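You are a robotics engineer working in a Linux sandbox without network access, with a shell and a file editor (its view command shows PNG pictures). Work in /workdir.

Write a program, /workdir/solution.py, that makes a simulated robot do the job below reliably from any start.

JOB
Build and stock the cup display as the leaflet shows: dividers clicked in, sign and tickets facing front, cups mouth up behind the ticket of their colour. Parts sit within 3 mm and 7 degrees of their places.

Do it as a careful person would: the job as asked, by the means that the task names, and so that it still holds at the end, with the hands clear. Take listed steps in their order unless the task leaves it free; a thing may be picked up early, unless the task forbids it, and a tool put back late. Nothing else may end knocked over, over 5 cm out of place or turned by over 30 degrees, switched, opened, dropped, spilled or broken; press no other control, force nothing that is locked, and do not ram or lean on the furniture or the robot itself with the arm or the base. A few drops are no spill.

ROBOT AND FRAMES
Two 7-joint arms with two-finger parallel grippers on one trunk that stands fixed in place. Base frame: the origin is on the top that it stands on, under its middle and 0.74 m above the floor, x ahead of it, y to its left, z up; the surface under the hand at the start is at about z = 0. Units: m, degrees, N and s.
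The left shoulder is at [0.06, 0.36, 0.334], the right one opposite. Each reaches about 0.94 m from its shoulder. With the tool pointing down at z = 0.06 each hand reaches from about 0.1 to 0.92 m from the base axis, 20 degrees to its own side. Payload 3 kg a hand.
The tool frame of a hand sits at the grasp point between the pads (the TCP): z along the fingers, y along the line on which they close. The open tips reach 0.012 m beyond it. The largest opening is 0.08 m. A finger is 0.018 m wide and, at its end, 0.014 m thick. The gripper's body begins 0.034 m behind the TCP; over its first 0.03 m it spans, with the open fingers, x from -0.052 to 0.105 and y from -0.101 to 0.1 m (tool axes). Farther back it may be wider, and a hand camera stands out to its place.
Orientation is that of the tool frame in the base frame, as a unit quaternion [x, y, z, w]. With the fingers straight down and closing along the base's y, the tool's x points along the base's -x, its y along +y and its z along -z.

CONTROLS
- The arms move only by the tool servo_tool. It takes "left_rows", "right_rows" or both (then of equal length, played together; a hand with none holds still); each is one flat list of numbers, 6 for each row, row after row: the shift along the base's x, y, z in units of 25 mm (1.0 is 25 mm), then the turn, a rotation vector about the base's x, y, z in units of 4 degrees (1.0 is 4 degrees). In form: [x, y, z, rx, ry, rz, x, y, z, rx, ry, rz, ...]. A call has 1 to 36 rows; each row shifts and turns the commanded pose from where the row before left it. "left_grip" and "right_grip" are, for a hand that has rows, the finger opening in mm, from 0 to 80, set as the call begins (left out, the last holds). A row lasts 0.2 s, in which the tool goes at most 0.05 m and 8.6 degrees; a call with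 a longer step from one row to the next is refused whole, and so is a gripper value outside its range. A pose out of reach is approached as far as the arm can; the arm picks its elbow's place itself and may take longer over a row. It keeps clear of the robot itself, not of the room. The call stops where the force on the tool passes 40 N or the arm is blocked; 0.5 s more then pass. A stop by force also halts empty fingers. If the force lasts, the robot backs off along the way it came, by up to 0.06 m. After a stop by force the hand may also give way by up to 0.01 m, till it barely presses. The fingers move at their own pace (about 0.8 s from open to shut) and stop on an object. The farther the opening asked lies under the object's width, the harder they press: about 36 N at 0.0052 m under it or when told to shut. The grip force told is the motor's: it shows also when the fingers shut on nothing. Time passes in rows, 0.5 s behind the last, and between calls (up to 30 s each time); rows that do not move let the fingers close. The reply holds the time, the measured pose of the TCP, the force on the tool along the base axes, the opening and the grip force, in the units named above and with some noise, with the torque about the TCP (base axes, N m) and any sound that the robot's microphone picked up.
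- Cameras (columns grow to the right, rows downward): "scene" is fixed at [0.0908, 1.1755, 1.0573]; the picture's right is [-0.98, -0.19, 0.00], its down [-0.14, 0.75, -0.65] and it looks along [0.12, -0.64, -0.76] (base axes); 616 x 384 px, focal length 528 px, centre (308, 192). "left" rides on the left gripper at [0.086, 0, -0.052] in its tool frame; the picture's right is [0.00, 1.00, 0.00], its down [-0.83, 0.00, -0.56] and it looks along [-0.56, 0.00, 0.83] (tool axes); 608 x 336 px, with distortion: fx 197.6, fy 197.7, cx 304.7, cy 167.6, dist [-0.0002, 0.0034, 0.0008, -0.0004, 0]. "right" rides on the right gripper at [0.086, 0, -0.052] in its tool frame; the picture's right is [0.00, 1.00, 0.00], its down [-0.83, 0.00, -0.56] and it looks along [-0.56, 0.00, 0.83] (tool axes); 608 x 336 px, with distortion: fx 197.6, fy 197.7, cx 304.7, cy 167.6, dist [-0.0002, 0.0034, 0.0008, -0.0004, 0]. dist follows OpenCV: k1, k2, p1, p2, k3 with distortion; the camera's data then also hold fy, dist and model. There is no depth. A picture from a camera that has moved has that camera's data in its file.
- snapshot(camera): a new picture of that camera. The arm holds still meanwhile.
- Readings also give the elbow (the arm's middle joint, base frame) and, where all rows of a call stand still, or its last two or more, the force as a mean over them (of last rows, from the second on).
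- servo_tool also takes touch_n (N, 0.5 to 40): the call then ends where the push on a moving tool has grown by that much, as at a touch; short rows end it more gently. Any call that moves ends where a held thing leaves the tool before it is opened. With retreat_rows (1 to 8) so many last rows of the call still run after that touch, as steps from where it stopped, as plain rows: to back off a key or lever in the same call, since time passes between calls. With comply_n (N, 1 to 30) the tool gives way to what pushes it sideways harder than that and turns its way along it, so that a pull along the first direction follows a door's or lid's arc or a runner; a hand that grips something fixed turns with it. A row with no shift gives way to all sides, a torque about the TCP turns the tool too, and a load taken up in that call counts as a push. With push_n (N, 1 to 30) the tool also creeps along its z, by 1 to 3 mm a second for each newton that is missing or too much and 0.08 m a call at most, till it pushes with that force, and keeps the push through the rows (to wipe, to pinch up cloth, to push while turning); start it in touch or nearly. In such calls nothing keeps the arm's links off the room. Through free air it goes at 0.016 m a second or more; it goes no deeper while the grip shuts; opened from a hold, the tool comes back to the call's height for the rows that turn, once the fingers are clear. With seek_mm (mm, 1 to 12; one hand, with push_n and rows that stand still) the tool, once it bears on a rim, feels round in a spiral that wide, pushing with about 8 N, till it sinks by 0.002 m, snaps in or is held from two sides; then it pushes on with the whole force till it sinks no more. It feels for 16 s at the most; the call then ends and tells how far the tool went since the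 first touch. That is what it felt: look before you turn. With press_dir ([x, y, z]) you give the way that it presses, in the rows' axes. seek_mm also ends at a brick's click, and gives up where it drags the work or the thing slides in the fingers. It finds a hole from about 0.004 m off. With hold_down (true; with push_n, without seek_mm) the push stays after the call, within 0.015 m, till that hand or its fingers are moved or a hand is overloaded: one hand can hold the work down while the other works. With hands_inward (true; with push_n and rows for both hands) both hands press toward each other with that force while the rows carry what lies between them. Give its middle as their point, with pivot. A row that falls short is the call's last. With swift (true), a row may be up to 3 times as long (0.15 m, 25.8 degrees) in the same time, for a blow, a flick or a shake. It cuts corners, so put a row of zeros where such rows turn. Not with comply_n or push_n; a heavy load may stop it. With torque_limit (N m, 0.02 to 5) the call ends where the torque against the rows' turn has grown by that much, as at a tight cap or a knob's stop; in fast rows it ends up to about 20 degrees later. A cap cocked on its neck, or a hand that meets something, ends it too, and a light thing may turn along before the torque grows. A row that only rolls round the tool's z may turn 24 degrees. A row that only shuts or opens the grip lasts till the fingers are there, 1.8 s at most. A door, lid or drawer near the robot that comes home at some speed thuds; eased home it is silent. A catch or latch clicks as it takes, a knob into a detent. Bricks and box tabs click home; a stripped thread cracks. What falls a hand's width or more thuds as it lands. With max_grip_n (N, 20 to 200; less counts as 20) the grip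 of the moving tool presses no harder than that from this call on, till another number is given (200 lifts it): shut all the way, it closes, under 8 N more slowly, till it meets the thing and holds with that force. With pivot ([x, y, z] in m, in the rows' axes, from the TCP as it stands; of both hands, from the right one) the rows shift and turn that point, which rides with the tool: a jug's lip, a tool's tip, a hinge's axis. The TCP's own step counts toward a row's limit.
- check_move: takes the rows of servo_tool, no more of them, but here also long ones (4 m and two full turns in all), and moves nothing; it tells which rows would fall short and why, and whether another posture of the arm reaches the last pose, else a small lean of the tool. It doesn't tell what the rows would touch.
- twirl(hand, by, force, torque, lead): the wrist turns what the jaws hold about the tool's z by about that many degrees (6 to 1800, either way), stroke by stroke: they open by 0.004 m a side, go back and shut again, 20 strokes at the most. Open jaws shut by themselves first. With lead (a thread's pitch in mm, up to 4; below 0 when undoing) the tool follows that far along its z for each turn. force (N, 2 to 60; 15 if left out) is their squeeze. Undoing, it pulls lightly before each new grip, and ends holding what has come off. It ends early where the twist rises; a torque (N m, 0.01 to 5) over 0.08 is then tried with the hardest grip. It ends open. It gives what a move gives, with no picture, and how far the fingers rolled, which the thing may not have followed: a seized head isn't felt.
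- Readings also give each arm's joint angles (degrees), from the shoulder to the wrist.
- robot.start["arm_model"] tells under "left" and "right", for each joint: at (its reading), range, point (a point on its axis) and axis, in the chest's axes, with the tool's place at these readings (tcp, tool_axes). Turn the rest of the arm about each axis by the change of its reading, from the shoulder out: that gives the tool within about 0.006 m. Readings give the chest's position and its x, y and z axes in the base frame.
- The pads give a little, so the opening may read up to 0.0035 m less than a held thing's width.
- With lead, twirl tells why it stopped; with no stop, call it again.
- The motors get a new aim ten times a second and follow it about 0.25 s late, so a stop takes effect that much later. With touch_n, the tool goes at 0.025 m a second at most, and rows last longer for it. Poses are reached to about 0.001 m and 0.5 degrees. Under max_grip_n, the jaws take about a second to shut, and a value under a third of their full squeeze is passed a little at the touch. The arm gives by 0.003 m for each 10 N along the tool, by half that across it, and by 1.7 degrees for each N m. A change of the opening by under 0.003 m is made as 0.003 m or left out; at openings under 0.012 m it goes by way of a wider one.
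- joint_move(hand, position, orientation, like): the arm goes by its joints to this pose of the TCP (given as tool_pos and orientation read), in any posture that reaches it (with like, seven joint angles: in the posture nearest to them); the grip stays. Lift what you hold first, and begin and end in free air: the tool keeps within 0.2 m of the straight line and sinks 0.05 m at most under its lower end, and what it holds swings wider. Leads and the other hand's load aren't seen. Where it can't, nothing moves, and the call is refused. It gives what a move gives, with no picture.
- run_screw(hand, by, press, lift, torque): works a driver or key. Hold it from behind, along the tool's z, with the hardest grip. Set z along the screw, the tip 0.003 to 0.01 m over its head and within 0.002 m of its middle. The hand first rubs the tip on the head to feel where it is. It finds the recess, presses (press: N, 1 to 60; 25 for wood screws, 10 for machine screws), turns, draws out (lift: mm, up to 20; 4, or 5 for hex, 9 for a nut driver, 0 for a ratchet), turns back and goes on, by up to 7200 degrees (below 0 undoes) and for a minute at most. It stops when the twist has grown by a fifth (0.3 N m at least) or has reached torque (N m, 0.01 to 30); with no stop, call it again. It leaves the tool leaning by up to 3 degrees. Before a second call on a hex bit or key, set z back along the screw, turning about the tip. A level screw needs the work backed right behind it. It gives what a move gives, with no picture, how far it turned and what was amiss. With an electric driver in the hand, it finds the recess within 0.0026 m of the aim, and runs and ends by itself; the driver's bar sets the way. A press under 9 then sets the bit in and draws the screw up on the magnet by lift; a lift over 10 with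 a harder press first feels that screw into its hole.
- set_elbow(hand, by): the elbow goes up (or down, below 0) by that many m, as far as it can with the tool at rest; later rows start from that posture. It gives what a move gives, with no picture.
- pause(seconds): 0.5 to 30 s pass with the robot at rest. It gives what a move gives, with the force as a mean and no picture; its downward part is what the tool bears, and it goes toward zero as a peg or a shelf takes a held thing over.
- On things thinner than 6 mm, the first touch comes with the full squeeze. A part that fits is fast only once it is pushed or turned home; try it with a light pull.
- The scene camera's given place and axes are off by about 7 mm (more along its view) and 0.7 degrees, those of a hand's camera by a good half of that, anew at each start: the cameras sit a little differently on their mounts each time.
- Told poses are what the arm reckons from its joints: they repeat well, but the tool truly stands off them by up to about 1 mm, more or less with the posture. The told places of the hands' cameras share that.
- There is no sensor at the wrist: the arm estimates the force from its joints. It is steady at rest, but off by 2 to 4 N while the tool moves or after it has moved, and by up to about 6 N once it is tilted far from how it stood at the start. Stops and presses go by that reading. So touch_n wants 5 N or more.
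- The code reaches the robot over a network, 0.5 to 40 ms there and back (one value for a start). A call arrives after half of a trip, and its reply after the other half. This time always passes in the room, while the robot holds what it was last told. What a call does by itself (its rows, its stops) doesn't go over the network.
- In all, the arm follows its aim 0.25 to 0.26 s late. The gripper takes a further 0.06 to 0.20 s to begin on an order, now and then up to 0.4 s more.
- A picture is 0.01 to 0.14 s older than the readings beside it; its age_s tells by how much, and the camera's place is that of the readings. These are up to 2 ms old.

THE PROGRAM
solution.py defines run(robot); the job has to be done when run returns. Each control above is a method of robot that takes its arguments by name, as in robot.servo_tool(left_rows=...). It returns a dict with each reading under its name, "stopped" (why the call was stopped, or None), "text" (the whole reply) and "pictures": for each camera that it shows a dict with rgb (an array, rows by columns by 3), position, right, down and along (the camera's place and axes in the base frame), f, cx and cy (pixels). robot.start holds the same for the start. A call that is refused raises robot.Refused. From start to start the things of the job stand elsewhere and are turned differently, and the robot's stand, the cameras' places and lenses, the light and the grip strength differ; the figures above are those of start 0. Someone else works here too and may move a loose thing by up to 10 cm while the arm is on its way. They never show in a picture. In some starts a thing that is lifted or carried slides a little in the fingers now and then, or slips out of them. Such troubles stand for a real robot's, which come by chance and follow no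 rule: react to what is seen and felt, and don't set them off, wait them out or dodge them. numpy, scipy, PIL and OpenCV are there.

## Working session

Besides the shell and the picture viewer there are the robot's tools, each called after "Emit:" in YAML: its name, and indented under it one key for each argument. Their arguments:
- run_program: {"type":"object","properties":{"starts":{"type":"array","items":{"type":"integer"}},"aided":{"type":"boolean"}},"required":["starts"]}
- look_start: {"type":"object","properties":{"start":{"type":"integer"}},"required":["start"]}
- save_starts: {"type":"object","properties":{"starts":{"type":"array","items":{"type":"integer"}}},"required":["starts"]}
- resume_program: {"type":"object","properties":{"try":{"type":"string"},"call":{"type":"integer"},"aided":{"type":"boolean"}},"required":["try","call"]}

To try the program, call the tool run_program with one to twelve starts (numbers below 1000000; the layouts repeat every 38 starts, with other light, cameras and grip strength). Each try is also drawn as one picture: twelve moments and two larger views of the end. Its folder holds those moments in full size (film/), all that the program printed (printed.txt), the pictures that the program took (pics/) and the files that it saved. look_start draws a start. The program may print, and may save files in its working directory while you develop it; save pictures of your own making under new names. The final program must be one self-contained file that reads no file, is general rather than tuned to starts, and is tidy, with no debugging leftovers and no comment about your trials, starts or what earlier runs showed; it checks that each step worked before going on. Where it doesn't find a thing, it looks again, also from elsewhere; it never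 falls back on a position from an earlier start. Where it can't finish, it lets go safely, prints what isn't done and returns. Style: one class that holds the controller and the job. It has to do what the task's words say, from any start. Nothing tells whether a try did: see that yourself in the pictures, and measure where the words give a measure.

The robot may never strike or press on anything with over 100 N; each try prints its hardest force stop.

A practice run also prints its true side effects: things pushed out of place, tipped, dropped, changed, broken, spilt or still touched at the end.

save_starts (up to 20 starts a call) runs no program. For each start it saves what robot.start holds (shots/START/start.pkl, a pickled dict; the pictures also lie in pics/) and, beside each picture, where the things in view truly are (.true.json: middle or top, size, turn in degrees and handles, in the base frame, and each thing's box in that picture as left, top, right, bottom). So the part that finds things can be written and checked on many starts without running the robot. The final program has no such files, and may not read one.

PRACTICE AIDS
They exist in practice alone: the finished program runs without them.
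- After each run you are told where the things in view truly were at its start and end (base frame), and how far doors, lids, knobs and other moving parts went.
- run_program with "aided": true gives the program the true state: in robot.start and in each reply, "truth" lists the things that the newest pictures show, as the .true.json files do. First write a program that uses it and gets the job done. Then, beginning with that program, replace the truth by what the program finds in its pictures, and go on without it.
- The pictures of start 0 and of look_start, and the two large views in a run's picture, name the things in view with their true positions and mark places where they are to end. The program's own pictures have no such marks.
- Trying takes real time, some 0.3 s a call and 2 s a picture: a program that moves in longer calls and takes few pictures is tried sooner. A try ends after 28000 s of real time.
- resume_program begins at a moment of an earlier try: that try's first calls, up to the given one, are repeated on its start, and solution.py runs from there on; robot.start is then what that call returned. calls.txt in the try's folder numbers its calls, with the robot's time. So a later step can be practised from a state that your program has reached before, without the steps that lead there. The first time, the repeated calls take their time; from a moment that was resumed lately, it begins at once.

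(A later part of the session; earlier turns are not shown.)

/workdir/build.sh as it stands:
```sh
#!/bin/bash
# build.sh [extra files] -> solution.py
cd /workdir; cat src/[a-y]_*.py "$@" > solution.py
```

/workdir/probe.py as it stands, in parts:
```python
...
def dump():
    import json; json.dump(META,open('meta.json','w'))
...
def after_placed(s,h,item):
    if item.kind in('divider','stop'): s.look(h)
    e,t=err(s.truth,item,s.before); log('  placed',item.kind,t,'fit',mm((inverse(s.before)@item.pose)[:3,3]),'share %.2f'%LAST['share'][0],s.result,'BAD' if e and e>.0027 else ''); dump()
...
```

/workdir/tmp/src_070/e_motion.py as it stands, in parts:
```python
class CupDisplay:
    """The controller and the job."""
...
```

Emit:
run_program:
  starts: [200,201,202,203,204,205,206,207,208,209,210,211]

```text
start 200: the program ran to its end; ended at 1005 s after 647 calls; force stops 0; side effects: none; picture: runs/070_start200/film.png
truly, at the start (base frame, m): front stop middle [0.232, 0.237, 0.03], turned -88.0 degrees; red price ticket middle [0.186, 0.167, 0.023], turned -88.0 degrees; small red cup middle [0.353, 0.16, 0.03], turned -93.0 degrees; small red cup middle [0.439, 0.055, 0.03], turned -98.0 degrees; front stop middle [0.234, 0.169, 0.03], turned -88.0 degrees; yellow price ticket middle [0.189, 0.099, 0.023], turned -88.0 degrees; small yellow cup middle [0.348, 0.059, 0.03], turned -86.0 degrees; small yellow cup middle [0.509, 0.355, 0.03], turned -91.0 degrees; front stop middle [0.237, 0.101, 0.03], turned -88.0 degrees; green price ticket middle [0.184, 0.235, 0.023], turned -88.0 degrees; small green cup middle [0.35, 0.248, 0.03], turned -40.0 degrees; small green cup middle [0.475, 0.256, 0.03], turned -74.0 degrees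; header sign middle [0.487, 0.619, 0.08], turned -95.0 degrees; lane divider middle [0.297, 0.594, 0.023], turned -87.0 degrees; lane divider middle [0.355, 0.647, 0.023], turned -88.0 degrees; lane divider middle [0.193, 0.628, 0.023], turned -92.0 degrees
truly, at the end (base frame, m): front stop middle [0.227, 0.36, 0.031], turned -90.0 degrees; red price ticket middle [0.204, 0.5, 0.024], turned -90.0 degrees; small red cup middle [0.266, 0.499, 0.036], turned -30.0 degrees; small red cup middle [0.337, 0.501, 0.036], turned -128.0 degrees; front stop middle [0.227, 0.5, 0.031], turned -90.0 degrees; yellow price ticket middle [0.204, 0.43, 0.024], turned -90.0 degrees; small yellow cup middle [0.268, 0.432, 0.036], turned 153.0 degrees; small yellow cup middle [0.337, 0.431, 0.036], turned -150.0 degrees; front stop middle [0.226, 0.43, 0.031], turned -90.0 degrees; green price ticket middle [0.204, 0.36, 0.024], turned -90.0 degrees; small green cup middle [0.267, 0.361, 0.036], turned -161.0 degrees; small green cup middle [0.337, 0.361, 0.036], turned 15.0 degrees; header sign middle [0.381, 0.431, 0.081], turned -90.0 degrees; lane divider middle [0.302, 0.325, 0.029], turned -90.0 degrees; lane divider middle [0.302, 0.465, 0.029], turned -90.0 degrees; lane divider middle [0.302, 0.535, 0.029], turned -90.0 degrees
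The display is built and stocked.

start 201: the program ran to its end; ended at 1000 s after 654 calls; force stops 0; side effects: none; picture: runs/070_start201/film.png
truly, at the start (base frame, m): front stop middle [0.142, 0.156, 0.03], turned -95.0 degrees; red price ticket middle [0.088, 0.093, 0.023], turned -95.0 degrees; small red cup middle [0.249, 0.038, 0.03], turned -74.0 degrees; small red cup middle [0.558, -0.095, 0.03], turned -89.0 degrees; front stop middle [0.136, 0.089, 0.03], turned -95.0 degrees; yellow price ticket middle [0.082, 0.025, 0.023], turned -95.0 degrees; small yellow cup middle [0.217, -0.167, 0.03], turned -37.0 degrees; small yellow cup middle [0.453, 0.07, 0.03], turned -86.0 degrees; front stop middle [0.13, 0.021, 0.03], turned -95.0 degrees; green price ticket middle [0.094, 0.161, 0.023], turned -95.0 degrees; small green cup middle [0.348, 0.016, 0.03], turned -37.0 degrees; small green cup middle [0.432, -0.096, 0.03], turned -82.0 degrees; header sign middle [0.482, 0.486, 0.08], turned -83.0 degrees; lane divider middle [0.276, 0.41, 0.023], turned -85.0 degrees; lane divider middle [0.152, 0.469, 0.023], turned -89.0 degrees; lane divider middle [0.313, 0.482, 0.023], turned -74.0 degrees
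truly, at the end (base frame, m): front stop middle [0.226, 0.23, 0.031], turned -90.0 degrees; red price ticket middle [0.204, 0.301, 0.024], turned -90.0 degrees; small red cup middle [0.337, 0.301, 0.036], turned 167.0 degrees; small red cup middle [0.267, 0.3, 0.036], turned 150.0 degrees; front stop middle [0.226, 0.16, 0.031], turned -90.0 degrees; yellow price ticket middle [0.204, 0.23, 0.024], turned -90.0 degrees; small yellow cup middle [0.337, 0.231, 0.036], turned -38.0 degrees; small yellow cup middle [0.267, 0.23, 0.036], turned 155.0 degrees; front stop middle [0.226, 0.3, 0.031], turned -90.0 degrees; green price ticket middle [0.204, 0.16, 0.024], turned -90.0 degrees; small green cup middle [0.267, 0.16, 0.036], turned -158.0 degrees; small green cup middle [0.337, 0.16, 0.036], turned 160.0 degrees; header sign middle [0.381, 0.23, 0.081], turned -90.0 degrees; lane divider middle [0.302, 0.265, 0.029], turned -90.0 degrees; lane divider middle [0.302, 0.335, 0.029], turned -90.0 degrees; lane divider middle [0.302, 0.125, 0.029], turned -90.0 degrees
Setback: the divider jams in its slot.
The display is built and stocked.

start 202: the program ran to its end; ended at 1006 s after 681 calls; force stops 0; side effects: none; picture: runs/070_start202/film.png
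truly, at the start (base frame, m): front stop middle [0.246, -0.172, 0.03], turned -95.0 degrees; red price ticket middle [0.192, -0.235, 0.023], turned -95.0 degrees; small red cup middle [0.314, -0.24, 0.03], turned -93.0 degrees; small red cup middle [0.458, -0.336, 0.03], turned -138.0 degrees; front stop middle [0.239, -0.24, 0.03], turned -95.0 degrees; yellow price ticket middle [0.185, -0.303, 0.023], turned -95.0 degrees; small yellow cup middle [0.36, -0.331, 0.03], turned -72.0 degrees; small yellow cup middle [0.45, -0.099, 0.03], turned -88.0 degrees; front stop middle [0.233, -0.307, 0.03], turned -95.0 degrees; green price ticket middle [0.198, -0.167, 0.023], turned -95.0 degrees; small green cup middle [0.337, -0.15, 0.03], turned -38.0 degrees; small green cup middle [0.436, -0.225, 0.03], turned -86.0 degrees; header sign middle [0.426, 0.32, 0.08], turned -101.0 degrees; lane divider middle [0.258, 0.202, 0.023], turned -65.0 degrees; lane divider middle [0.275, 0.258, 0.023], turned -90.0 degrees; cup display leaflet middle [0.637, 0.069, 0.133], turned -79.0 degrees
truly, at the end (base frame, m): front stop middle [0.226, 0.03, 0.031], turned -90.0 degrees; red price ticket middle [0.204, 0.1, 0.024], turned -90.0 degrees; small red cup middle [0.267, 0.1, 0.036], turned -153.0 degrees; small red cup middle [0.337, 0.1, 0.036], turned 102.0 degrees; front stop middle [0.226, 0.1, 0.031], turned -90.0 degrees; yellow price ticket middle [0.204, 0.03, 0.024], turned -90.0 degrees; small yellow cup middle [0.267, 0.03, 0.036], turned 168.0 degrees; small yellow cup middle [0.337, 0.03, 0.036], turned 151.0 degrees; front stop middle [0.227, -0.04, 0.031], turned -90.0 degrees; green price ticket middle [0.204, -0.04, 0.024], turned -90.0 degrees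; small green cup middle [0.336, -0.039, 0.036], turned -160.0 degrees; small green cup middle [0.267, -0.04, 0.036], turned 154.0 degrees; header sign middle [0.381, 0.03, 0.081], turned -90.0 degrees; lane divider middle [0.302, -0.075, 0.029], turned -90.0 degrees; lane divider middle [0.302, -0.005, 0.029], turned -90.0 degrees; lane divider middle [0.302, 0.065, 0.029], turned -90.0 degrees
Setback: the left hand missed a cup.
The display is built and stocked.

start 203: the program ran to its end; ended at 1061 s after 746 calls; force stops 0; side effects: none; picture: runs/070_start203/film.png
truly, at the start (base frame, m): front stop middle [0.246, -0.165, 0.03], turned -83.0 degrees; red price ticket middle [0.207, -0.239, 0.023], turned -83.0 degrees; small red cup middle [0.35, -0.24, 0.03], turned -90.0 degrees; small red cup middle [0.552, -0.319, 0.03], turned -126.0 degrees; front stop middle [0.254, -0.233, 0.03], turned -83.0 degrees; yellow price ticket middle [0.215, -0.306, 0.023], turned -83.0 degrees; small yellow cup middle [0.424, -0.339, 0.03], turned -47.0 degrees; small yellow cup middle [0.444, -0.153, 0.03], turned -90.0 degrees; green price ticket middle [0.198, -0.171, 0.023], turned -83.0 degrees; small green cup middle [0.35, -0.152, 0.03], turned -40.0 degrees; small green cup middle [0.546, -0.198, 0.03], turned -51.0 degrees; header sign middle [0.456, 0.213, 0.08], turned -90.0 degrees; lane divider middle [0.17, 0.22, 0.023], turned -88.0 degrees; lane divider middle [0.34, 0.21, 0.023], turned -122.0 degrees; lane divider middle [0.232, 0.306, 0.023], turned -76.0 degrees; lane divider middle [0.27, 0.394, 0.023], turned -116.0 degrees
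truly, at the end (base frame, m): front stop middle [0.226, 0.1, 0.031], turned -90.0 degrees; red price ticket middle [0.204, 0.1, 0.024], turned -90.0 degrees; small red cup middle [0.267, 0.1, 0.036], turned 151.0 degrees; small red cup middle [0.337, 0.101, 0.036], turned 112.0 degrees; front stop middle [0.226, 0.03, 0.031], turned -90.0 degrees; yellow price ticket middle [0.205, 0.03, 0.024], turned -90.0 degrees; small yellow cup middle [0.267, 0.03, 0.036], turned -166.0 degrees; small yellow cup middle [0.337, 0.03, 0.036], turned 150.0 degrees; front stop middle [0.226, -0.039, 0.031], turned -90.0 degrees; green price ticket middle [0.205, -0.04, 0.024], turned -90.0 degrees; small green cup middle [0.267, -0.038, 0.036], turned -160.0 degrees; small green cup middle [0.337, -0.04, 0.036], turned -170.0 degrees; header sign middle [0.381, 0.03, 0.081], turned -90.0 degrees; lane divider middle [0.303, 0.135, 0.029], turned -90.0 degrees; lane divider middle [0.302, 0.065, 0.029], turned -90.0 degrees; lane divider middle [0.302, -0.005, 0.029], turned -90.0 degrees
Setback: no way to bring a cup to its place.
Setback: no way to bring a cup to its place.
Setback: no way to bring a cup to its place.
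Setback: no way to bring a cup to its place.
Setback: no way to bring a cup to its place.
Setback: no way to bring a cup to its place.
Setback: no way to bring a cup to its place.
Setback: no way to bring a cup to its place.
Not done: green cup.

start 204: the program ran to its end; ended at 931 s after 630 calls; force stops 0; side effects: none; picture: runs/070_start204/film.png
truly, at the start (base frame, m): front stop middle [0.192, -0.055, 0.03], turned -97.0 degrees; red price ticket middle [0.136, -0.117, 0.023], turned -97.0 degrees; small red cup middle [0.35, -0.14, 0.03], turned -90.0 degrees; small red cup middle [0.452, -0.254, 0.03], turned -106.0 degrees; front stop middle [0.184, -0.123, 0.03], turned -97.0 degrees; yellow price ticket middle [0.128, -0.184, 0.023], turned -97.0 degrees; small yellow cup middle [0.335, -0.25, 0.03], turned -92.0 degrees; small yellow cup middle [0.475, -0.035, 0.03], turned 148.0 degrees; front stop middle [0.176, -0.19, 0.03], turned -97.0 degrees; green price ticket middle [0.145, -0.049, 0.023], turned -97.0 degrees; small green cup middle [0.35, -0.052, 0.03], turned -40.0 degrees; small green cup middle [0.45, -0.157, 0.03], turned -68.0 degrees; header sign middle [0.512, 0.379, 0.08], turned -80.0 degrees; lane divider middle [0.277, 0.311, 0.023], turned -106.0 degrees; lane divider middle [0.317, 0.377, 0.023], turned -89.0 degrees; lane divider middle [0.31, 0.418, 0.023], turned -85.0 degrees
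truly, at the end (base frame, m): front stop middle [0.226, 0.2, 0.031], turned -90.0 degrees; red price ticket middle [0.204, 0.2, 0.024], turned -90.0 degrees; small red cup middle [0.268, 0.199, 0.036], turned 150.0 degrees; small red cup middle [0.337, 0.2, 0.036], turned 133.0 degrees; front stop middle [0.226, 0.129, 0.031], turned -90.0 degrees; yellow price ticket middle [0.204, 0.129, 0.024], turned -90.0 degrees; small yellow cup middle [0.267, 0.131, 0.036], turned -120.0 degrees; small yellow cup middle [0.337, 0.13, 0.036], turned 29.0 degrees; front stop middle [0.226, 0.06, 0.031], turned -90.0 degrees; green price ticket middle [0.204, 0.059, 0.024], turned -90.0 degrees; small green cup middle [0.267, 0.061, 0.036], turned -162.0 degrees; small green cup middle [0.337, 0.061, 0.036], turned 170.0 degrees; header sign middle [0.381, 0.129, 0.081], turned -90.0 degrees; lane divider middle [0.302, 0.025, 0.029], turned -90.0 degrees; lane divider middle [0.302, 0.165, 0.029], turned -90.0 degrees; lane divider middle [0.302, 0.095, 0.029], turned -90.0 degrees
Setback: a divider slipped out of the left hand.
The display is built and stocked.

start 205: the program ran to its end; ended at 775 s after 515 calls; force stops 0; side effects: none; picture: runs/070_start205/film.png
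truly, at the start (base frame, m): front stop middle [0.199, 0.222, 0.03], turned -123.0 degrees; red price ticket middle [0.122, 0.191, 0.023], turned -123.0 degrees; small red cup middle [0.35, 0.16, 0.03], turned -90.0 degrees; small red cup middle [0.554, 0.132, 0.03], turned -140.0 degrees; front stop middle [0.162, 0.165, 0.03], turned -123.0 degrees; yellow price ticket middle [0.085, 0.134, 0.023], turned -123.0 degrees; small yellow cup middle [0.417, 0.056, 0.03], turned -93.0 degrees; small yellow cup middle [0.479, 0.285, 0.03], turned -71.0 degrees; front stop middle [0.126, 0.108, 0.03], turned -123.0 degrees; green price ticket middle [0.159, 0.248, 0.023], turned -123.0 degrees; small green cup middle [0.328, 0.238, 0.03], turned 85.0 degrees; small green cup middle [0.438, 0.188, 0.03], turned -55.0 degrees; header sign middle [0.481, 0.538, 0.08], turned -71.0 degrees; lane divider middle [0.274, 0.603, 0.023], turned -105.0 degrees; lane divider middle [0.326, 0.665, 0.023], turned -96.0 degrees; lane divider middle [0.262, 0.705, 0.023], turned -92.0 degrees
truly, at the end (base frame, m): front stop middle [0.226, 0.36, 0.031], turned -90.0 degrees; red price ticket middle [0.122, 0.191, 0.023], turned -123.0 degrees; small red cup middle [0.35, 0.16, 0.03], turned -90.0 degrees; small red cup middle [0.554, 0.132, 0.03], turned -140.0 degrees; front stop middle [0.225, 0.43, 0.031], turned -90.0 degrees; yellow price ticket middle [0.085, 0.134, 0.023], turned -123.0 degrees; small yellow cup middle [0.417, 0.056, 0.03], turned -93.0 degrees; small yellow cup middle [0.48, 0.275, 0.03], turned -65.0 degrees; front stop middle [0.225, 0.5, 0.031], turned -90.0 degrees; green price ticket middle [0.198, 0.357, 0.036], turned -91.0 degrees; small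 green cup middle [0.328, 0.238, 0.03], turned 85.0 degrees; small green cup middle [0.438, 0.188, 0.03], turned -55.0 degrees; header sign middle [0.481, 0.538, 0.08], turned -71.0 degrees; lane divider middle [0.301, 0.465, 0.029], turned -90.0 degrees; lane divider middle [0.301, 0.535, 0.029], turned -90.0 degrees; lane divider middle [0.302, 0.325, 0.029], turned -90.0 degrees
Setback: the left arm was stopped on its way.
Setback: the left hand missed a stop.
Setback: the ticket did not meet the end of its slot.
Setback: there is nowhere to leave the ticket.
Setback: there is nowhere to leave the ticket.
Setback: there is nowhere to leave the ticket.
Setback: there is nowhere to leave the ticket.
Setback: there is nowhere to leave the ticket.
Setback: there is nowhere to leave the ticket.
Setback: there is nowhere to leave the ticket.
Stopping: there is nowhere to leave the ticket.
Not done: red ticket, yellow ticket, green ticket, red cup, yellow cup, green cup, red cup, yellow cup, green cup, sign.

start 206: the program ran to its end; ended at 1022 s after 651 calls; force stops 0; side effects: none; picture: runs/070_start206/film.png
truly, at the start (base frame, m): front stop middle [0.155, 0.107, 0.03], turned -58.0 degrees; red price ticket middle [0.15, 0.024, 0.023], turned -58.0 degrees; small red cup middle [0.35, 0.06, 0.03], turned -90.0 degrees; small red cup middle [0.527, 0.022, 0.03], turned -85.0 degrees; front stop middle [0.191, 0.05, 0.03], turned -58.0 degrees; yellow price ticket middle [0.187, -0.033, 0.023], turned -58.0 degrees; small yellow cup middle [0.359, -0.061, 0.03], turned 81.0 degrees; small yellow cup middle [0.46, 0.168, 0.03], turned 77.0 degrees; front stop middle [0.227, -0.008, 0.03], turned -58.0 degrees; green price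 ticket middle [0.114, 0.082, 0.023], turned -58.0 degrees; small green cup middle [0.35, 0.148, 0.03], turned -40.0 degrees; small green cup middle [0.436, 0.033, 0.03], turned -66.0 degrees; header sign middle [0.422, 0.639, 0.08], turned -109.0 degrees; lane divider middle [0.266, 0.492, 0.023], turned -99.0 degrees; lane divider middle [0.248, 0.562, 0.023], turned -94.0 degrees; lane divider middle [0.24, 0.608, 0.023], turned -84.0 degrees
truly, at the end (base frame, m): front stop middle [0.226, 0.329, 0.031], turned -90.0 degrees; red price ticket middle [0.204, 0.4, 0.024], turned -90.0 degrees; small red cup middle [0.267, 0.4, 0.036], turned 150.0 degrees; small red cup middle [0.337, 0.4, 0.036], turned -83.0 degrees; front stop middle [0.226, 0.259, 0.031], turned -90.0 degrees; yellow price ticket middle [0.204, 0.329, 0.024], turned -90.0 degrees; small yellow cup middle [0.337, 0.331, 0.036], turned -70.0 degrees; small yellow cup middle [0.267, 0.33, 0.036], turned -43.0 degrees; front stop middle [0.226, 0.4, 0.031], turned -90.0 degrees; green price ticket middle [0.204, 0.259, 0.024], turned -89.0 degrees; small green cup middle [0.267, 0.26, 0.036], turned -160.0 degrees; small green cup middle [0.337, 0.261, 0.036], turned 174.0 degrees; header sign middle [0.381, 0.33, 0.081], turned -90.0 degrees; lane divider middle [0.302, 0.365, 0.029], turned -90.0 degrees; lane divider middle [0.302, 0.435, 0.029], turned -90.0 degrees; lane divider middle [0.302, 0.225, 0.029], turned -90.0 degrees
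Setback: the right hand missed a cup.
The display is built and stocked.

start 207: the program ran to its end; ended at 1005 s after 641 calls; force stops 0; side effects: none; picture: runs/070_start207/film.png
truly, at the start (base frame, m): front stop middle [0.131, -0.062, 0.03], turned -76.0 degrees; red price ticket middle [0.101, -0.14, 0.023], turned -76.0 degrees; small red cup middle [0.251, -0.05, 0.03], turned -77.0 degrees; small red cup middle [0.439, -0.236, 0.03], turned -94.0 degrees; front stop middle [0.148, -0.128, 0.03], turned -76.0 degrees; yellow price ticket middle [0.118, -0.206, 0.023], turned -76.0 degrees; small yellow cup middle [0.275, -0.218, 0.03], turned -55.0 degrees; small yellow cup middle [0.449, -0.011, 0.03], turned -96.0 degrees; front stop middle [0.164, -0.194, 0.03], turned -76.0 degrees; green price ticket middle [0.084, -0.074, 0.023], turned -76.0 degrees; small green cup middle [0.35, -0.052, 0.03], turned -40.0 degrees; small green cup middle [0.447, -0.111, 0.03], turned -69.0 degrees; header sign middle [0.431, 0.399, 0.08], turned -71.0 degrees; lane divider middle [0.245, 0.296, 0.023], turned -88.0 degrees; lane divider middle [0.251, 0.353, 0.023], turned -74.0 degrees; lane divider middle [0.266, 0.408, 0.023], turned -96.0 degrees
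truly, at the end (base frame, m): front stop middle [0.226, 0.129, 0.031], turned -90.0 degrees; red price ticket middle [0.204, 0.199, 0.024], turned -90.0 degrees; small red cup middle [0.267, 0.2, 0.036], turned 163.0 degrees; small red cup middle [0.337, 0.2, 0.036], turned 145.0 degrees; front stop middle [0.226, 0.059, 0.031], turned -90.0 degrees; yellow price ticket middle [0.204, 0.13, 0.024], turned -90.0 degrees; small yellow cup middle [0.337, 0.129, 0.036], turned -173.0 degrees; small yellow cup middle [0.267, 0.13, 0.036], turned 143.0 degrees; front stop middle [0.226, 0.199, 0.031], turned -90.0 degrees; green price ticket middle [0.205, 0.06, 0.024], turned -90.0 degrees; small green cup middle [0.267, 0.061, 0.036], turned -161.0 degrees; small green cup middle [0.337, 0.061, 0.036], turned 170.0 degrees; header sign middle [0.382, 0.13, 0.081], turned -90.0 degrees; lane divider middle [0.303, 0.025, 0.029], turned -90.0 degrees; lane divider middle [0.302, 0.095, 0.029], turned -90.0 degrees; lane divider middle [0.302, 0.165, 0.029], turned -90.0 degrees
Setback: a divider slipped out of the left hand.
The display is built and stocked.

start 208: the program ran to its end; ended at 1044 s after 710 calls; force stops 0; side effects: none; picture: runs/070_start208/film.png
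truly, at the start (base frame, m): front stop middle [0.136, 0.144, 0.03], turned -75.0 degrees; red price ticket middle [0.108, 0.066, 0.023], turned -75.0 degrees; small red cup middle [0.35, 0.061, 0.03], turned -93.0 degrees; small red cup middle [0.45, -0.07, 0.03], turned -90.0 degrees; front stop middle [0.154, 0.079, 0.03], turned -75.0 degrees; yellow price ticket middle [0.126, 0.0, 0.023], turned -75.0 degrees; small yellow cup middle [0.26, -0.047, 0.03], turned -103.0 degrees; small yellow cup middle [0.463, 0.196, 0.03], turned 100.0 degrees; front stop middle [0.172, 0.013, 0.03], turned -75.0 degrees; green price ticket middle [0.09, 0.131, 0.023], turned -75.0 degrees; small green cup middle [0.35, 0.148, 0.03], turned -40.0 degrees; small green cup middle [0.492, 0.036, 0.03], turned -50.0 degrees; header sign middle [0.501, 0.466, 0.08], turned -93.0 degrees; lane divider middle [0.261, 0.501, 0.023], turned -74.0 degrees; lane divider middle [0.349, 0.553, 0.023], turned -87.0 degrees; lane divider middle [0.409, 0.657, 0.023], turned -109.0 degrees
truly, at the end (base frame, m): front stop middle [0.226, 0.329, 0.031], turned -90.0 degrees; red price ticket middle [0.203, 0.398, 0.024], turned -90.0 degrees; small red cup middle [0.336, 0.4, 0.036], turned -53.0 degrees; small red cup middle [0.267, 0.4, 0.036], turned 150.0 degrees; front stop middle [0.226, 0.259, 0.031], turned -90.0 degrees; yellow price ticket middle [0.204, 0.329, 0.024], turned -89.0 degrees; small yellow cup middle [0.267, 0.33, 0.036], turned -133.0 degrees; small yellow cup middle [0.337, 0.329, 0.036], turned 26.0 degrees; front stop middle [0.225, 0.399, 0.031], turned -90.0 degrees; green price ticket middle [0.204, 0.258, 0.024], turned -90.0 degrees; small green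 cup middle [0.337, 0.26, 0.036], turned -161.0 degrees; small green cup middle [0.267, 0.26, 0.036], turned -169.0 degrees; header sign middle [0.381, 0.329, 0.081], turned -90.0 degrees; lane divider middle [0.302, 0.294, 0.029], turned -90.0 degrees; lane divider middle [0.302, 0.224, 0.029], turned -89.0 degrees; lane divider middle [0.301, 0.364, 0.029], turned -89.0 degrees
Setback: a cup slipped out of the right hand.
Setback: a cup slipped out of the right hand.
The display is built and stocked.

start 209: the program ran to its end; ended at 1203 s after 793 calls; force stops 0; side effects: none; picture: runs/070_start209/film.png
truly, at the start (base frame, m): front stop middle [0.248, -0.078, 0.03], turned -118.0 degrees; red price ticket middle [0.174, -0.116, 0.023], turned -118.0 degrees; small red cup middle [0.356, -0.142, 0.03], turned -94.0 degrees; small red cup middle [0.451, -0.233, 0.03], turned -133.0 degrees; front stop middle [0.216, -0.138, 0.03], turned -118.0 degrees; yellow price ticket middle [0.142, -0.176, 0.023], turned -118.0 degrees; small yellow cup middle [0.354, -0.232, 0.03], turned -74.0 degrees; small yellow cup middle [0.448, 0.009, 0.03], turned -95.0 degrees; front stop middle [0.185, -0.198, 0.03], turned -118.0 degrees; green price ticket middle [0.206, -0.056, 0.023], turned -118.0 degrees; small green cup middle [0.35, -0.052, 0.03], turned -40.0 degrees; small green cup middle [0.448, -0.112, 0.03], turned -84.0 degrees; header sign middle [0.442, 0.426, 0.08], turned -81.0 degrees; lane divider middle [0.221, 0.325, 0.004], turned 87.0 degrees; lane divider middle [0.268, 0.372, 0.023], turned -91.0 degrees; lane divider middle [0.256, 0.416, 0.023], turned -96.0 degrees
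truly, at the end (base frame, m): front stop middle [0.226, 0.201, 0.031], turned -91.0 degrees; red price ticket middle [0.204, 0.202, 0.024], turned -91.0 degrees; small red cup middle [0.267, 0.201, 0.036], turned 146.0 degrees; small red cup middle [0.337, 0.2, 0.036], turned -169.0 degrees; front stop middle [0.225, 0.131, 0.031], turned -91.0 degrees; yellow price ticket middle [0.203, 0.132, 0.024], turned -91.0 degrees; small yellow cup middle [0.267, 0.13, 0.036], turned -105.0 degrees; small yellow cup middle [0.337, 0.131, 0.036], turned 145.0 degrees; front stop middle [0.224, 0.061, 0.031], turned -91.0 degrees; green price ticket middle [0.201, 0.053, 0.031], turned -91.0 degrees; small green cup middle [0.267, 0.061, 0.036], turned -162.0 degrees; small green cup middle [0.336, 0.059, 0.036], turned 156.0 degrees; header sign middle [0.381, 0.129, 0.081], turned -91.0 degrees; lane divider middle [0.302, 0.235, 0.029], turned -91.0 degrees; lane divider middle [0.299, 0.025, 0.029], turned -91.0 degrees; lane divider middle [0.3, 0.095, 0.029], turned -91.0 degrees
Setback: the ticket jams in its slot.
Setback: the left hand missed a cup.
The display is built and stocked.

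start 210: the program ran to its end; ended at 1038 s after 666 calls; force stops 0; side effects: none; picture: runs/070_start210/film.png
truly, at the start (base frame, m): front stop middle [0.249, 0.074, 0.03], turned -125.0 degrees; red price ticket middle [0.171, 0.046, 0.023], turned -125.0 degrees; small red cup middle [0.356, 0.058, 0.03], turned -88.0 degrees; small red cup middle [0.537, 0.019, 0.03], turned -103.0 degrees; front stop middle [0.21, 0.019, 0.03], turned -125.0 degrees; yellow price ticket middle [0.132, -0.009, 0.023], turned -125.0 degrees; small yellow cup middle [0.354, -0.04, 0.03], turned -81.0 degrees; small yellow cup middle [0.449, 0.17, 0.03], turned -85.0 degrees; front stop middle [0.171, -0.037, 0.03], turned -125.0 degrees; green price ticket middle [0.21, 0.102, 0.023], turned -125.0 degrees; small green cup middle [0.35, 0.148, 0.03], turned -40.0 degrees; small green cup middle [0.56, 0.127, 0.03], turned -56.0 degrees; header sign middle [0.448, 0.555, 0.08], turned -93.0 degrees; lane divider middle [0.218, 0.5, 0.023], turned -80.0 degrees; lane divider middle [0.241, 0.555, 0.023], turned -99.0 degrees; lane divider middle [0.259, 0.619, 0.023], turned -90.0 degrees
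truly, at the end (base frame, m): front stop middle [0.226, 0.329, 0.031], turned -90.0 degrees; red price ticket middle [0.204, 0.399, 0.024], turned -90.0 degrees; small red cup middle [0.267, 0.4, 0.036], turned 153.0 degrees; small red cup middle [0.337, 0.4, 0.036], turned -165.0 degrees; front stop middle [0.226, 0.259, 0.031], turned -90.0 degrees; yellow price ticket middle [0.204, 0.329, 0.024], turned -90.0 degrees; small yellow cup middle [0.267, 0.329, 0.036], turned 161.0 degrees; small yellow cup middle [0.337, 0.33, 0.036], turned 156.0 degrees; front stop middle [0.226, 0.4, 0.031], turned -90.0 degrees; green price ticket middle [0.204, 0.26, 0.024], turned -90.0 degrees; small green cup middle [0.267, 0.261, 0.036], turned -160.0 degrees; small green cup middle [0.336, 0.261, 0.036], turned -175.0 degrees; header sign middle [0.381, 0.33, 0.081], turned -90.0 degrees; lane divider middle [0.302, 0.435, 0.029], turned -90.0 degrees; lane divider middle [0.302, 0.365, 0.029], turned -90.0 degrees; lane divider middle [0.302, 0.295, 0.029], turned -90.0 degrees
Setback: the ticket jams in its slot.
The display is built and stocked.

start 211: the program ran to its end; ended at 1175 s after 754 calls; force stops 0; side effects: none; picture: runs/070_start211/film.png
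truly, at the start (base frame, m): front stop middle [0.211, 0.003, 0.03], turned -108.0 degrees; red price ticket middle [0.144, -0.046, 0.023], turned -108.0 degrees; small red cup middle [0.35, -0.04, 0.03], turned -90.0 degrees; small red cup middle [0.551, -0.081, 0.03], turned -83.0 degrees; front stop middle [0.19, -0.061, 0.03], turned -108.0 degrees; yellow price ticket middle [0.123, -0.111, 0.023], turned -108.0 degrees; small yellow cup middle [0.305, -0.116, 0.03], turned -95.0 degrees; small yellow cup middle [0.444, 0.119, 0.03], turned -85.0 degrees; front stop middle [0.168, -0.126, 0.03], turned -108.0 degrees; green price ticket middle [0.166, 0.018, 0.023], turned -108.0 degrees; small green cup middle [0.35, 0.048, 0.03], turned -40.0 degrees; small green cup middle [0.444, -0.057, 0.03], turned -91.0 degrees; header sign middle [0.431, 0.539, 0.08], turned -107.0 degrees; lane divider middle [0.264, 0.404, 0.023], turned -109.0 degrees; lane divider middle [0.214, 0.455, 0.023], turned -89.0 degrees; lane divider middle [0.278, 0.509, 0.023], turned -92.0 degrees
truly, at the end (base frame, m): front stop middle [0.226, 0.16, 0.031], turned -90.0 degrees; red price ticket middle [0.204, 0.3, 0.024], turned -90.0 degrees; small red cup middle [0.267, 0.3, 0.036], turned 151.0 degrees; small red cup middle [0.336, 0.3, 0.036], turned 159.0 degrees; front stop middle [0.226, 0.3, 0.031], turned -90.0 degrees; yellow price ticket middle [0.204, 0.23, 0.024], turned -90.0 degrees; small yellow cup middle [0.267, 0.231, 0.036], turned 145.0 degrees; small yellow cup middle [0.336, 0.229, 0.036], turned 158.0 degrees; front stop middle [0.226, 0.23, 0.031], turned -90.0 degrees; green price ticket middle [0.204, 0.16, 0.024], turned -90.0 degrees; small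 green cup middle [0.336, 0.161, 0.036], turned -160.0 degrees; small green cup middle [0.267, 0.16, 0.036], turned 149.0 degrees; header sign middle [0.381, 0.23, 0.081], turned -90.0 degrees; lane divider middle [0.302, 0.125, 0.029], turned -90.0 degrees; lane divider middle [0.302, 0.265, 0.029], turned -90.0 degrees; lane divider middle [0.302, 0.195, 0.029], turned -90.0 degrees
Setback: a divider slipped out of the left hand.
Setback: a divider slipped out of the left hand.
The display is built and stocked.
```

```bash
cd /workdir; ls runs/070_start205 | head; ls runs/070_start205/pics | tail -8; head -c 1200 runs/070_start205/calls.txt; echo; wc runs/070_start205/calls.txt; cat lg.sh
```

```text
calls.txt
film
film.png
pics
printed.txt
solution.py
442_left.json
442_left.png
446_left.json
446_left.png
452_right.json
452_right.png
506_right.json
506_right.png
1 0.9 s joint_move
2 3.6 s joint_move
3 6.3 s joint_move
4 7.4 s joint_move
5 8.8 s servo_tool
6 9.5 s servo_tool
7 9.6 s snapshot
8 11.5 s joint_move
9 12.9 s servo_tool
10 13.7 s servo_tool
11 13.7 s snapshot
12 15.6 s joint_move
13 17.1 s servo_tool
14 17.8 s servo_tool
15 17.8 s snapshot
16 19.1 s joint_move
17 19.8 s servo_tool
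18 20.5 s servo_tool
19 20.6 s snapshot
20 22.8 s joint_move
21 24.3 s servo_tool
22 25.0 s servo_tool
23 25.0 s snapshot
24 26.4 s joint_move
25 27.1 s servo_tool
26 27.9 s servo_tool
27 27.9 s snapshot
28 29.6 s joint_move
29 30.3 s servo_tool
30 31.0 s servo_tool
31 31.0 s snapshot
32 32.5 s joint_move
33 33.2 s servo_tool
34 33.9 s servo_tool
35 33.9 s snapshot
36 35.7 s joint_move
37 38.2 s joint_move
38 38.9 s servo_tool
39 39.6 s servo_tool
40 39.6 s snapshot
41 41.7 s joint_move
42 43.2 s servo_tool
43 43.9 s servo_tool
44 43.9 s snapshot
45 45.5 s joint_move
46 46.3 s servo_tool
47 47.0 s servo_tool
48 47.0 s snapshot
49 48.7 s joint_move
50 49.4 s servo_tool
51 50.1 s servo_tool
52 50.1 s snapshot
53 51.4 s joint_move
54 52.1 s servo_tool
55 52.8 s servo_tool
56 52.9 s snapshot
57 54.1 s joint_move
58 54.8 s servo_tool
59 55.6 s servo_tool
60 
  497  1988 11139 runs/070_start205/calls.txt
#!/bin/bash
for d in "$@"; do echo "== $d"; grep -E "SLIP|SWEEP|TRAY|CRASH|BAD|truth|^end|^\[|SAY|^  ! .*(push|thud)|missing \[.+\]" runs/$d/log.txt | grep -v "SAY.*slipped\|thud" | sed 's/ None//; s/  */ /g; s/\. / /g; s/\.\]/]/g; s/SAY Setback://' | cut -c1-${W:-110}; done
```

View /workdir/runs/070_start205/film.png

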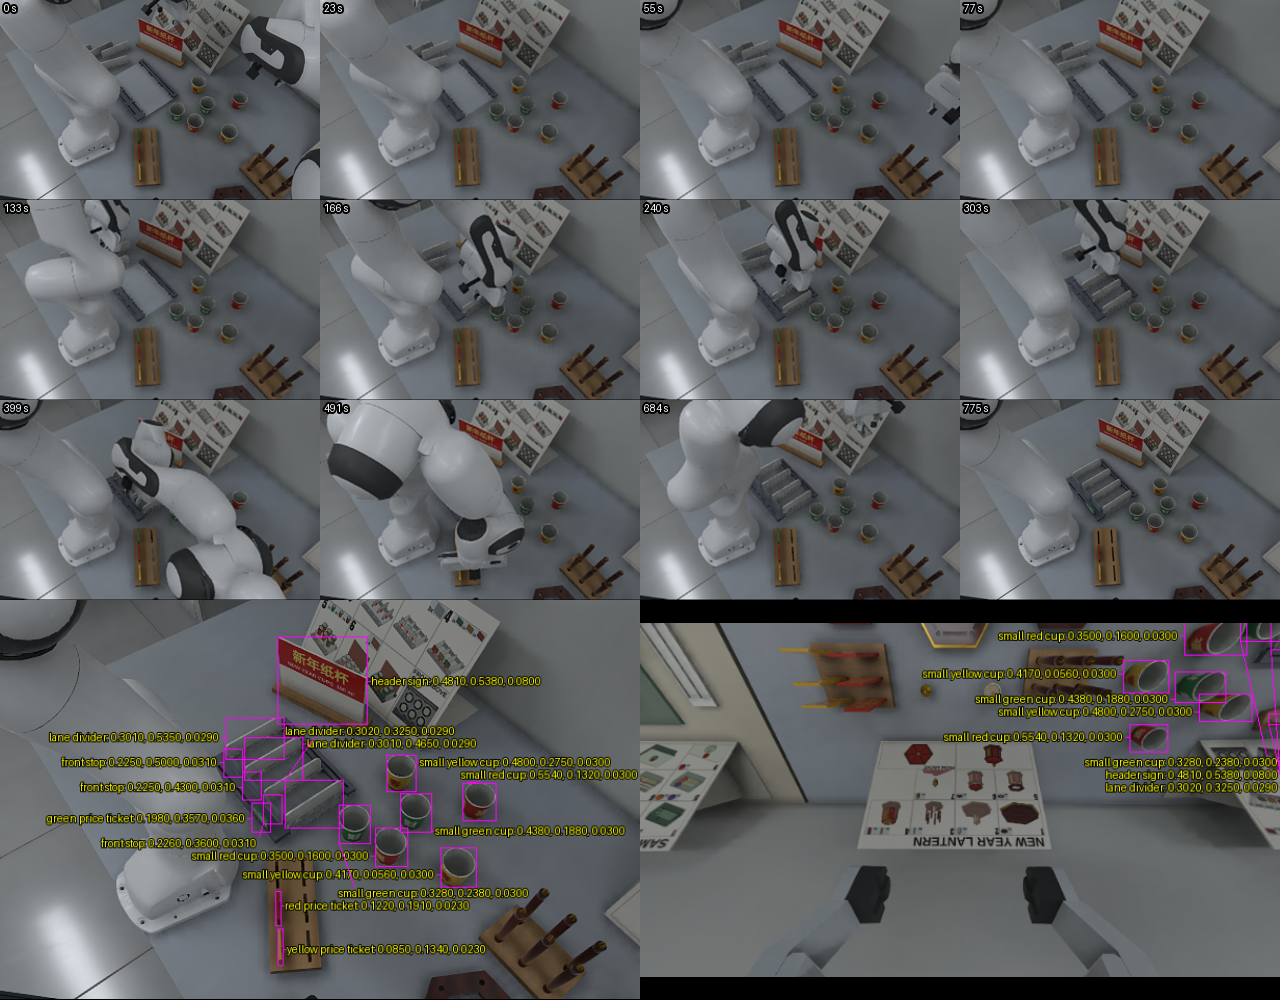

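```bash
cd /workdir && sed "s/    if item.kind in('divider','stop'): s.look(h)/    if item.kind in('divider','stop'): return/" probe.py > probe2.py && cat >> probe2.py <<'EOF'
_rec2=CupDisplay.free_hands
def free_hands(s):
    import pickle
    pickle.dump(dict(things=s.things,places=s.places,fixtures=s.fixtures,mounts=s.mounts,tray=s.tray,rack=s.rack,load=s.load,now={k:v for k,v in s.now.items() if k not in('pictures','truth')}),open(f"state_{s.now['time_s']:.0f}.pkl",'wb'))
    _rec2(s)
CupDisplay.free_hands=free_hands
EOF
./build.sh dev.py probe2.py && python -c "import solution"
```

```text
(no output)
```

Emit:
run_program:
  starts: [205,209,203]
  aided: true

```text
start 205: the program ran to its end; ended at 680 s after 440 calls; force stops 0; side effects: none; picture: runs/071_start205/film.png
truly, at the start (base frame, m): front stop middle [0.199, 0.222, 0.03], turned -123.0 degrees; red price ticket middle [0.122, 0.191, 0.023], turned -123.0 degrees; small red cup middle [0.35, 0.16, 0.03], turned -90.0 degrees; small red cup middle [0.554, 0.132, 0.03], turned -140.0 degrees; front stop middle [0.162, 0.165, 0.03], turned -123.0 degrees; yellow price ticket middle [0.085, 0.134, 0.023], turned -123.0 degrees; small yellow cup middle [0.417, 0.056, 0.03], turned -93.0 degrees; small yellow cup middle [0.479, 0.285, 0.03], turned -71.0 degrees; front stop middle [0.126, 0.108, 0.03], turned -123.0 degrees; green price ticket middle [0.159, 0.248, 0.023], turned -123.0 degrees; small green cup middle [0.328, 0.238, 0.03], turned 85.0 degrees; small green cup middle [0.438, 0.188, 0.03], turned -55.0 degrees; header sign middle [0.481, 0.538, 0.08], turned -71.0 degrees; lane divider middle [0.274, 0.603, 0.023], turned -105.0 degrees; lane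 divider middle [0.326, 0.665, 0.023], turned -96.0 degrees; lane divider middle [0.262, 0.705, 0.023], turned -92.0 degrees
truly, at the end (base frame, m): front stop middle [0.226, 0.36, 0.031], turned -90.0 degrees; red price ticket middle [0.122, 0.191, 0.023], turned -123.0 degrees; small red cup middle [0.35, 0.16, 0.03], turned -90.0 degrees; small red cup middle [0.554, 0.132, 0.03], turned -140.0 degrees; front stop middle [0.226, 0.43, 0.031], turned -90.0 degrees; yellow price ticket middle [0.085, 0.134, 0.023], turned -123.0 degrees; small yellow cup middle [0.417, 0.056, 0.03], turned -93.0 degrees; small yellow cup middle [0.479, 0.285, 0.03], turned -71.0 degrees; front stop middle [0.225, 0.5, 0.031], turned -90.0 degrees; green price ticket middle [0.199, 0.356, 0.036], turned -90.0 degrees; small green cup middle [0.328, 0.238, 0.03], turned 85.0 degrees; small green cup middle [0.438, 0.188, 0.03], turned -55.0 degrees; header sign middle [0.481, 0.538, 0.08], turned -71.0 degrees; lane divider middle [0.302, 0.465, 0.029], turned -90.0 degrees; lane divider middle [0.301, 0.535, 0.029], turned -90.0 degrees; lane divider middle [0.302, 0.325, 0.029], turned -90.0 degrees

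start 209: the program ran to its end; ended at 1001 s after 642 calls; force stops 0; side effects: none; picture: runs/071_start209/film.png
truly, at the start (base frame, m): front stop middle [0.248, -0.078, 0.03], turned -118.0 degrees; red price ticket middle [0.174, -0.116, 0.023], turned -118.0 degrees; small red cup middle [0.356, -0.142, 0.03], turned -94.0 degrees; small red cup middle [0.451, -0.233, 0.03], turned -133.0 degrees; front stop middle [0.216, -0.138, 0.03], turned -118.0 degrees; yellow price ticket middle [0.142, -0.176, 0.023], turned -118.0 degrees; small yellow cup middle [0.354, -0.232, 0.03], turned -74.0 degrees; small yellow cup middle [0.448, 0.009, 0.03], turned -95.0 degrees; front stop middle [0.185, -0.198, 0.03], turned -118.0 degrees; green price ticket middle [0.206, -0.056, 0.023], turned -118.0 degrees; small green cup middle [0.35, -0.052, 0.03], turned -40.0 degrees; small green cup middle [0.448, -0.112, 0.03], turned -84.0 degrees; header sign middle [0.442, 0.426, 0.08], turned -81.0 degrees; lane divider middle [0.221, 0.325, 0.004], turned 87.0 degrees; lane divider middle [0.268, 0.372, 0.023], turned -91.0 degrees; lane divider middle [0.256, 0.416, 0.023], turned -96.0 degrees
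truly, at the end (base frame, m): front stop middle [0.226, 0.2, 0.031], turned -90.0 degrees; red price ticket middle [0.204, 0.2, 0.024], turned -90.0 degrees; small red cup middle [0.267, 0.2, 0.036], turned 146.0 degrees; small red cup middle [0.337, 0.2, 0.036], turned 107.0 degrees; front stop middle [0.226, 0.13, 0.031], turned -90.0 degrees; yellow price ticket middle [0.204, 0.13, 0.024], turned -90.0 degrees; small yellow cup middle [0.267, 0.13, 0.036], turned -105.0 degrees; small yellow cup middle [0.336, 0.13, 0.036], turned 144.0 degrees; front stop middle [0.226, 0.06, 0.031], turned -90.0 degrees; green price ticket middle [0.204, 0.06, 0.024], turned -90.0 degrees; small green cup middle [0.336, 0.061, 0.036], turned -161.0 degrees; small green cup middle [0.267, 0.059, 0.036], turned 154.0 degrees; header sign middle [0.382, 0.13, 0.081], turned -90.0 degrees; lane divider middle [0.302, 0.235, 0.029], turned -90.0 degrees; lane divider middle [0.302, 0.025, 0.029], turned -90.0 degrees; lane divider middle [0.302, 0.095, 0.029], turned -90.0 degrees

start 203: the program ran to its end; ended at 1168 s after 783 calls; force stops 0; side effects: none; picture: runs/071_start203/film.png
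truly, at the start (base frame, m): front stop middle [0.246, -0.165, 0.03], turned -83.0 degrees; red price ticket middle [0.207, -0.239, 0.023], turned -83.0 degrees; small red cup middle [0.35, -0.24, 0.03], turned -90.0 degrees; small red cup middle [0.552, -0.319, 0.03], turned -126.0 degrees; front stop middle [0.254, -0.233, 0.03], turned -83.0 degrees; yellow price ticket middle [0.215, -0.306, 0.023], turned -83.0 degrees; small yellow cup middle [0.424, -0.339, 0.03], turned -47.0 degrees; small yellow cup middle [0.444, -0.153, 0.03], turned -90.0 degrees; green price ticket middle [0.198, -0.171, 0.023], turned -83.0 degrees; small green cup middle [0.35, -0.152, 0.03], turned -40.0 degrees; small green cup middle [0.546, -0.198, 0.03], turned -51.0 degrees; header sign middle [0.456, 0.213, 0.08], turned -90.0 degrees; lane divider middle [0.17, 0.22, 0.023], turned -88.0 degrees; lane divider middle [0.34, 0.21, 0.023], turned -122.0 degrees; lane divider middle [0.232, 0.306, 0.023], turned -76.0 degrees; lane divider middle [0.27, 0.394, 0.023], turned -116.0 degrees
truly, at the end (base frame, m): front stop middle [0.226, 0.1, 0.031], turned -90.0 degrees; red price ticket middle [0.204, 0.1, 0.024], turned -90.0 degrees; small red cup middle [0.268, 0.1, 0.036], turned 150.0 degrees; small red cup middle [0.337, 0.101, 0.036], turned 111.0 degrees; front stop middle [0.226, 0.031, 0.031], turned -90.0 degrees; yellow price ticket middle [0.204, 0.03, 0.024], turned -90.0 degrees; small yellow cup middle [0.267, 0.03, 0.036], turned -166.0 degrees; small yellow cup middle [0.337, 0.03, 0.036], turned 151.0 degrees; front stop middle [0.226, -0.039, 0.031], turned -90.0 degrees; green price ticket middle [0.203, -0.04, 0.024], turned -90.0 degrees; small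 green cup middle [0.337, -0.039, 0.036], turned -160.0 degrees; small green cup middle [0.267, -0.04, 0.036], turned -170.0 degrees; header sign middle [0.381, 0.03, 0.081], turned -90.0 degrees; lane divider middle [0.302, 0.065, 0.029], turned -90.0 degrees; lane divider middle [0.302, -0.005, 0.029], turned -90.0 degrees; lane divider middle [0.302, 0.135, 0.029], turned -90.0 degrees
```

```bash
cd /workdir; echo 205; grep -n "" runs/071_start205/log.txt | sed -n '/stop  /,$p' | cut -d: -f2- | sed 's/  */ /g' | cut -c1-190 | head -80; ls runs/071_start205/*.pkl
```

```text
205
[349s 537r] stop [198.5 222.8] r w52 lean20 at[0,4,24] op54 to [225.3 359.8] side1 c3.3
 seen stop [-0.6,-0.5,0.0] y-1 t0 share 0.72
 feel False [ 4.7 -0.2 1.7] []
 feel False [-2.4 -0.2 4.5] []
 along False [0.6 0.2 5.2]
 feel False [ 0.5 -0. 7. ] []
[412s 593r] stop [162.6 165.2] l w52 lean35 at[0,0,24] op54 to [225.2 429.8] side1 c5.6
 seen stop [-0.4,-0.5,0.0] y-0 t0 share 0.83
 feel False [ 5.1 -0.4 1.7] []
 feel False [-2.7 0.8 4. ] []
 along False [0.7 0.6 4.7]
 feel False [0.8 0.1 7.3] []
[462s 641r] stop [125. 108.4] l w5 lean0 at[0,0,18] op21 to [225.2 499.8] side1 c4.0
 seen stop [-0.8,-0.9,0.0] y0 t0 share 0.74
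 ! l [241.3 227.9 143.4] e [0. 0. 0.] [0. 0. 0.] F [ 0 0 -1] w 4.7 ['left hand out of reach, approached as far as the arm can: row 1 (row 1: the arm would meet']
SAY Setback: the left arm was stopped on its way.
 RECOVER 489s Setback: the left arm was stopped on its way. [('l', array([241.3, 227.9, 143.4]), np.float64(4.7))]
 ! l [241.2 227.8 143.4] e [0. 0. 0.] [0. 0. 0.] F [ 0 0 -1] w 4.7 ['left hand out of reach, approached as far as the arm can: row 1 (row 1: the arm would meet']
 ! l [241.3 227.9 143.4] e [0. 0. 0.] [0. 0. 0.] F [ 0 0 -1] w 4.7 ['left hand out of reach, approached as far as the arm can: row 1 (row 1: the arm would meet']
 feel True left 3.5 [(1.9, -3), (0.2, 5)]
 missing []
[530s 711r] stop [451.3 350. ] l w5 lean0 at[0,0,18] op21 to [225.2 499.8] side1 c2.8
 seen stop [1.6,0.9,0.0] y-0 t0 share 0.47
 feel True [5.2 0.1 0.4] [(0.1, 6)]
 feel False [-3.7 -0.5 4. ] []
 along False [-0.1 0. 4.3]
 feel True [-0.3 -0.4 11.9] [(0.2, 16)]
[582s 779r] ticket green [159.5 248.1] r w52 lean25 at[0,0,17] op54 to [203.3 359.8] side1 c3.1
 seen ticket [-0.7,1.1,0.0] y-0 t0 share 0.56
 feel False [ 4.8 -0.2 2.3] []
 feel True [-2.9 0.2 2.4] [(0.1, 3)]
 along True [5.9 0.5 1.5]
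SAY Setback: the ticket did not meet the end of its slot.
 RECOVER 628s Setback: the ticket did not meet the end of its slot. [('r', array([202.7, 369.7, 55.2]), np.float64(51.5))]
SAY Setback: there is nowhere to leave the ticket.
 RECOVER 632s Setback: there is nowhere to leave the ticket. [('r', array([203. , 369.1, 104.9]), np.float64(51.5))]
SAY Setback: there is nowhere to leave the ticket.
 RECOVER 636s Setback: there is nowhere to leave the ticket. [('r', array([203.5, 370. , 156.4]), np.float64(51.5))]
SAY Setback: there is nowhere to leave the ticket.
 RECOVER 640s Setback: there is nowhere to leave the ticket. [('r', array([203.2, 369.6, 204.7]), np.float64(51.5))]
SAY Setback: there is nowhere to leave the ticket.
 RECOVER 644s Setback: there is nowhere to leave the ticket. [('r', array([203.4, 369.8, 254.7]), np.float64(51.5))]
SAY Setback: there is nowhere to leave the ticket.
 RECOVER 648s Setback: there is nowhere to leave the ticket. [('r', array([202.5, 367.7, 304.8]), np.float64(51.5))]
 ! r [202.3 367.8 304.7] e [0. 0. 0.] [0. 0. 0.] F [ 0 -1 0] w 51.5 ['right hand out of reach, approached as far as the arm can: row 1 (row 1: the arm is stretc']
 ! r [201.9 366.1 311.6] e [0. 0. 0.] [0. 0. 0.] F [ 1 -2 -1] w 51.5 ['right hand out of reach, approached as far as the arm can: row 1 (row 1: the arm is stretc']
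SAY Setback: there is nowhere to leave the ticket.
 RECOVER 652s Setback: there is nowhere to leave the ticket. [('r', array([201.9, 366.1, 311.6]), np.float64(51.5))]
 ! r [202. 364.4 318.5] e [0. 0. 0.] [0. 0. 0.] F [-1 -2 -1] w 51.5 ['right hand out of reach, approached as far as the arm can: row 3 (row 3: the arm is stretc']
 ! r [201.8 362.1 325.1] e [0. 0. 0.] [0. 0. 0.] F [-1 0 -2] w 51.5 ['right hand out of reach, approached as far as the arm can: row 1 (row 1: the arm is stretc']
SAY Setback: there is nowhere to leave the ticket.
 ! r [200.8 360.1 336.8] e [0. 0. 0.] [0. 0. 0.] F [-1 -2 -1] w 51.5 ['right hand out of reach, approached as far as the arm can: row 4 (row 4: the arm is stretc']
 ! r [199.6 358.2 343.6] e [0. 0. 0.] [0. 0. 0.] F [ 0 -1 -1] w 51.5 ['right hand out of reach, approached as far as the arm can: row 1 (row 1: the arm is stretc']
SAY Stopping: there is nowhere to leave the ticket.
 ! r [200.6 358.2 54.7] e [0. 0. 0.] [0. 0. 0.] F [ 0 -2 0] w 51.5 stopped in row 11 (right hand): the force on the tool changed by as much as was asked; the commanded pose now 
SAY Not done: red ticket, yellow ticket, green ticket, red cup, yellow cup, green cup, red cup, yellow cup, green cup, sign.
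end 680.0 866 placed 7
runs/071_start205/state_489.pkl
runs/071_start205/state_628.pkl
runs/071_start205/state_632.pkl
runs/071_start205/state_636.pkl
runs/071_start205/state_640.pkl
runs/071_start205/state_644.pkl
runs/071_start205/state_648.pkl
runs/071_start205/state_652.pkl
runs/071_start205/state_656.pkl
```

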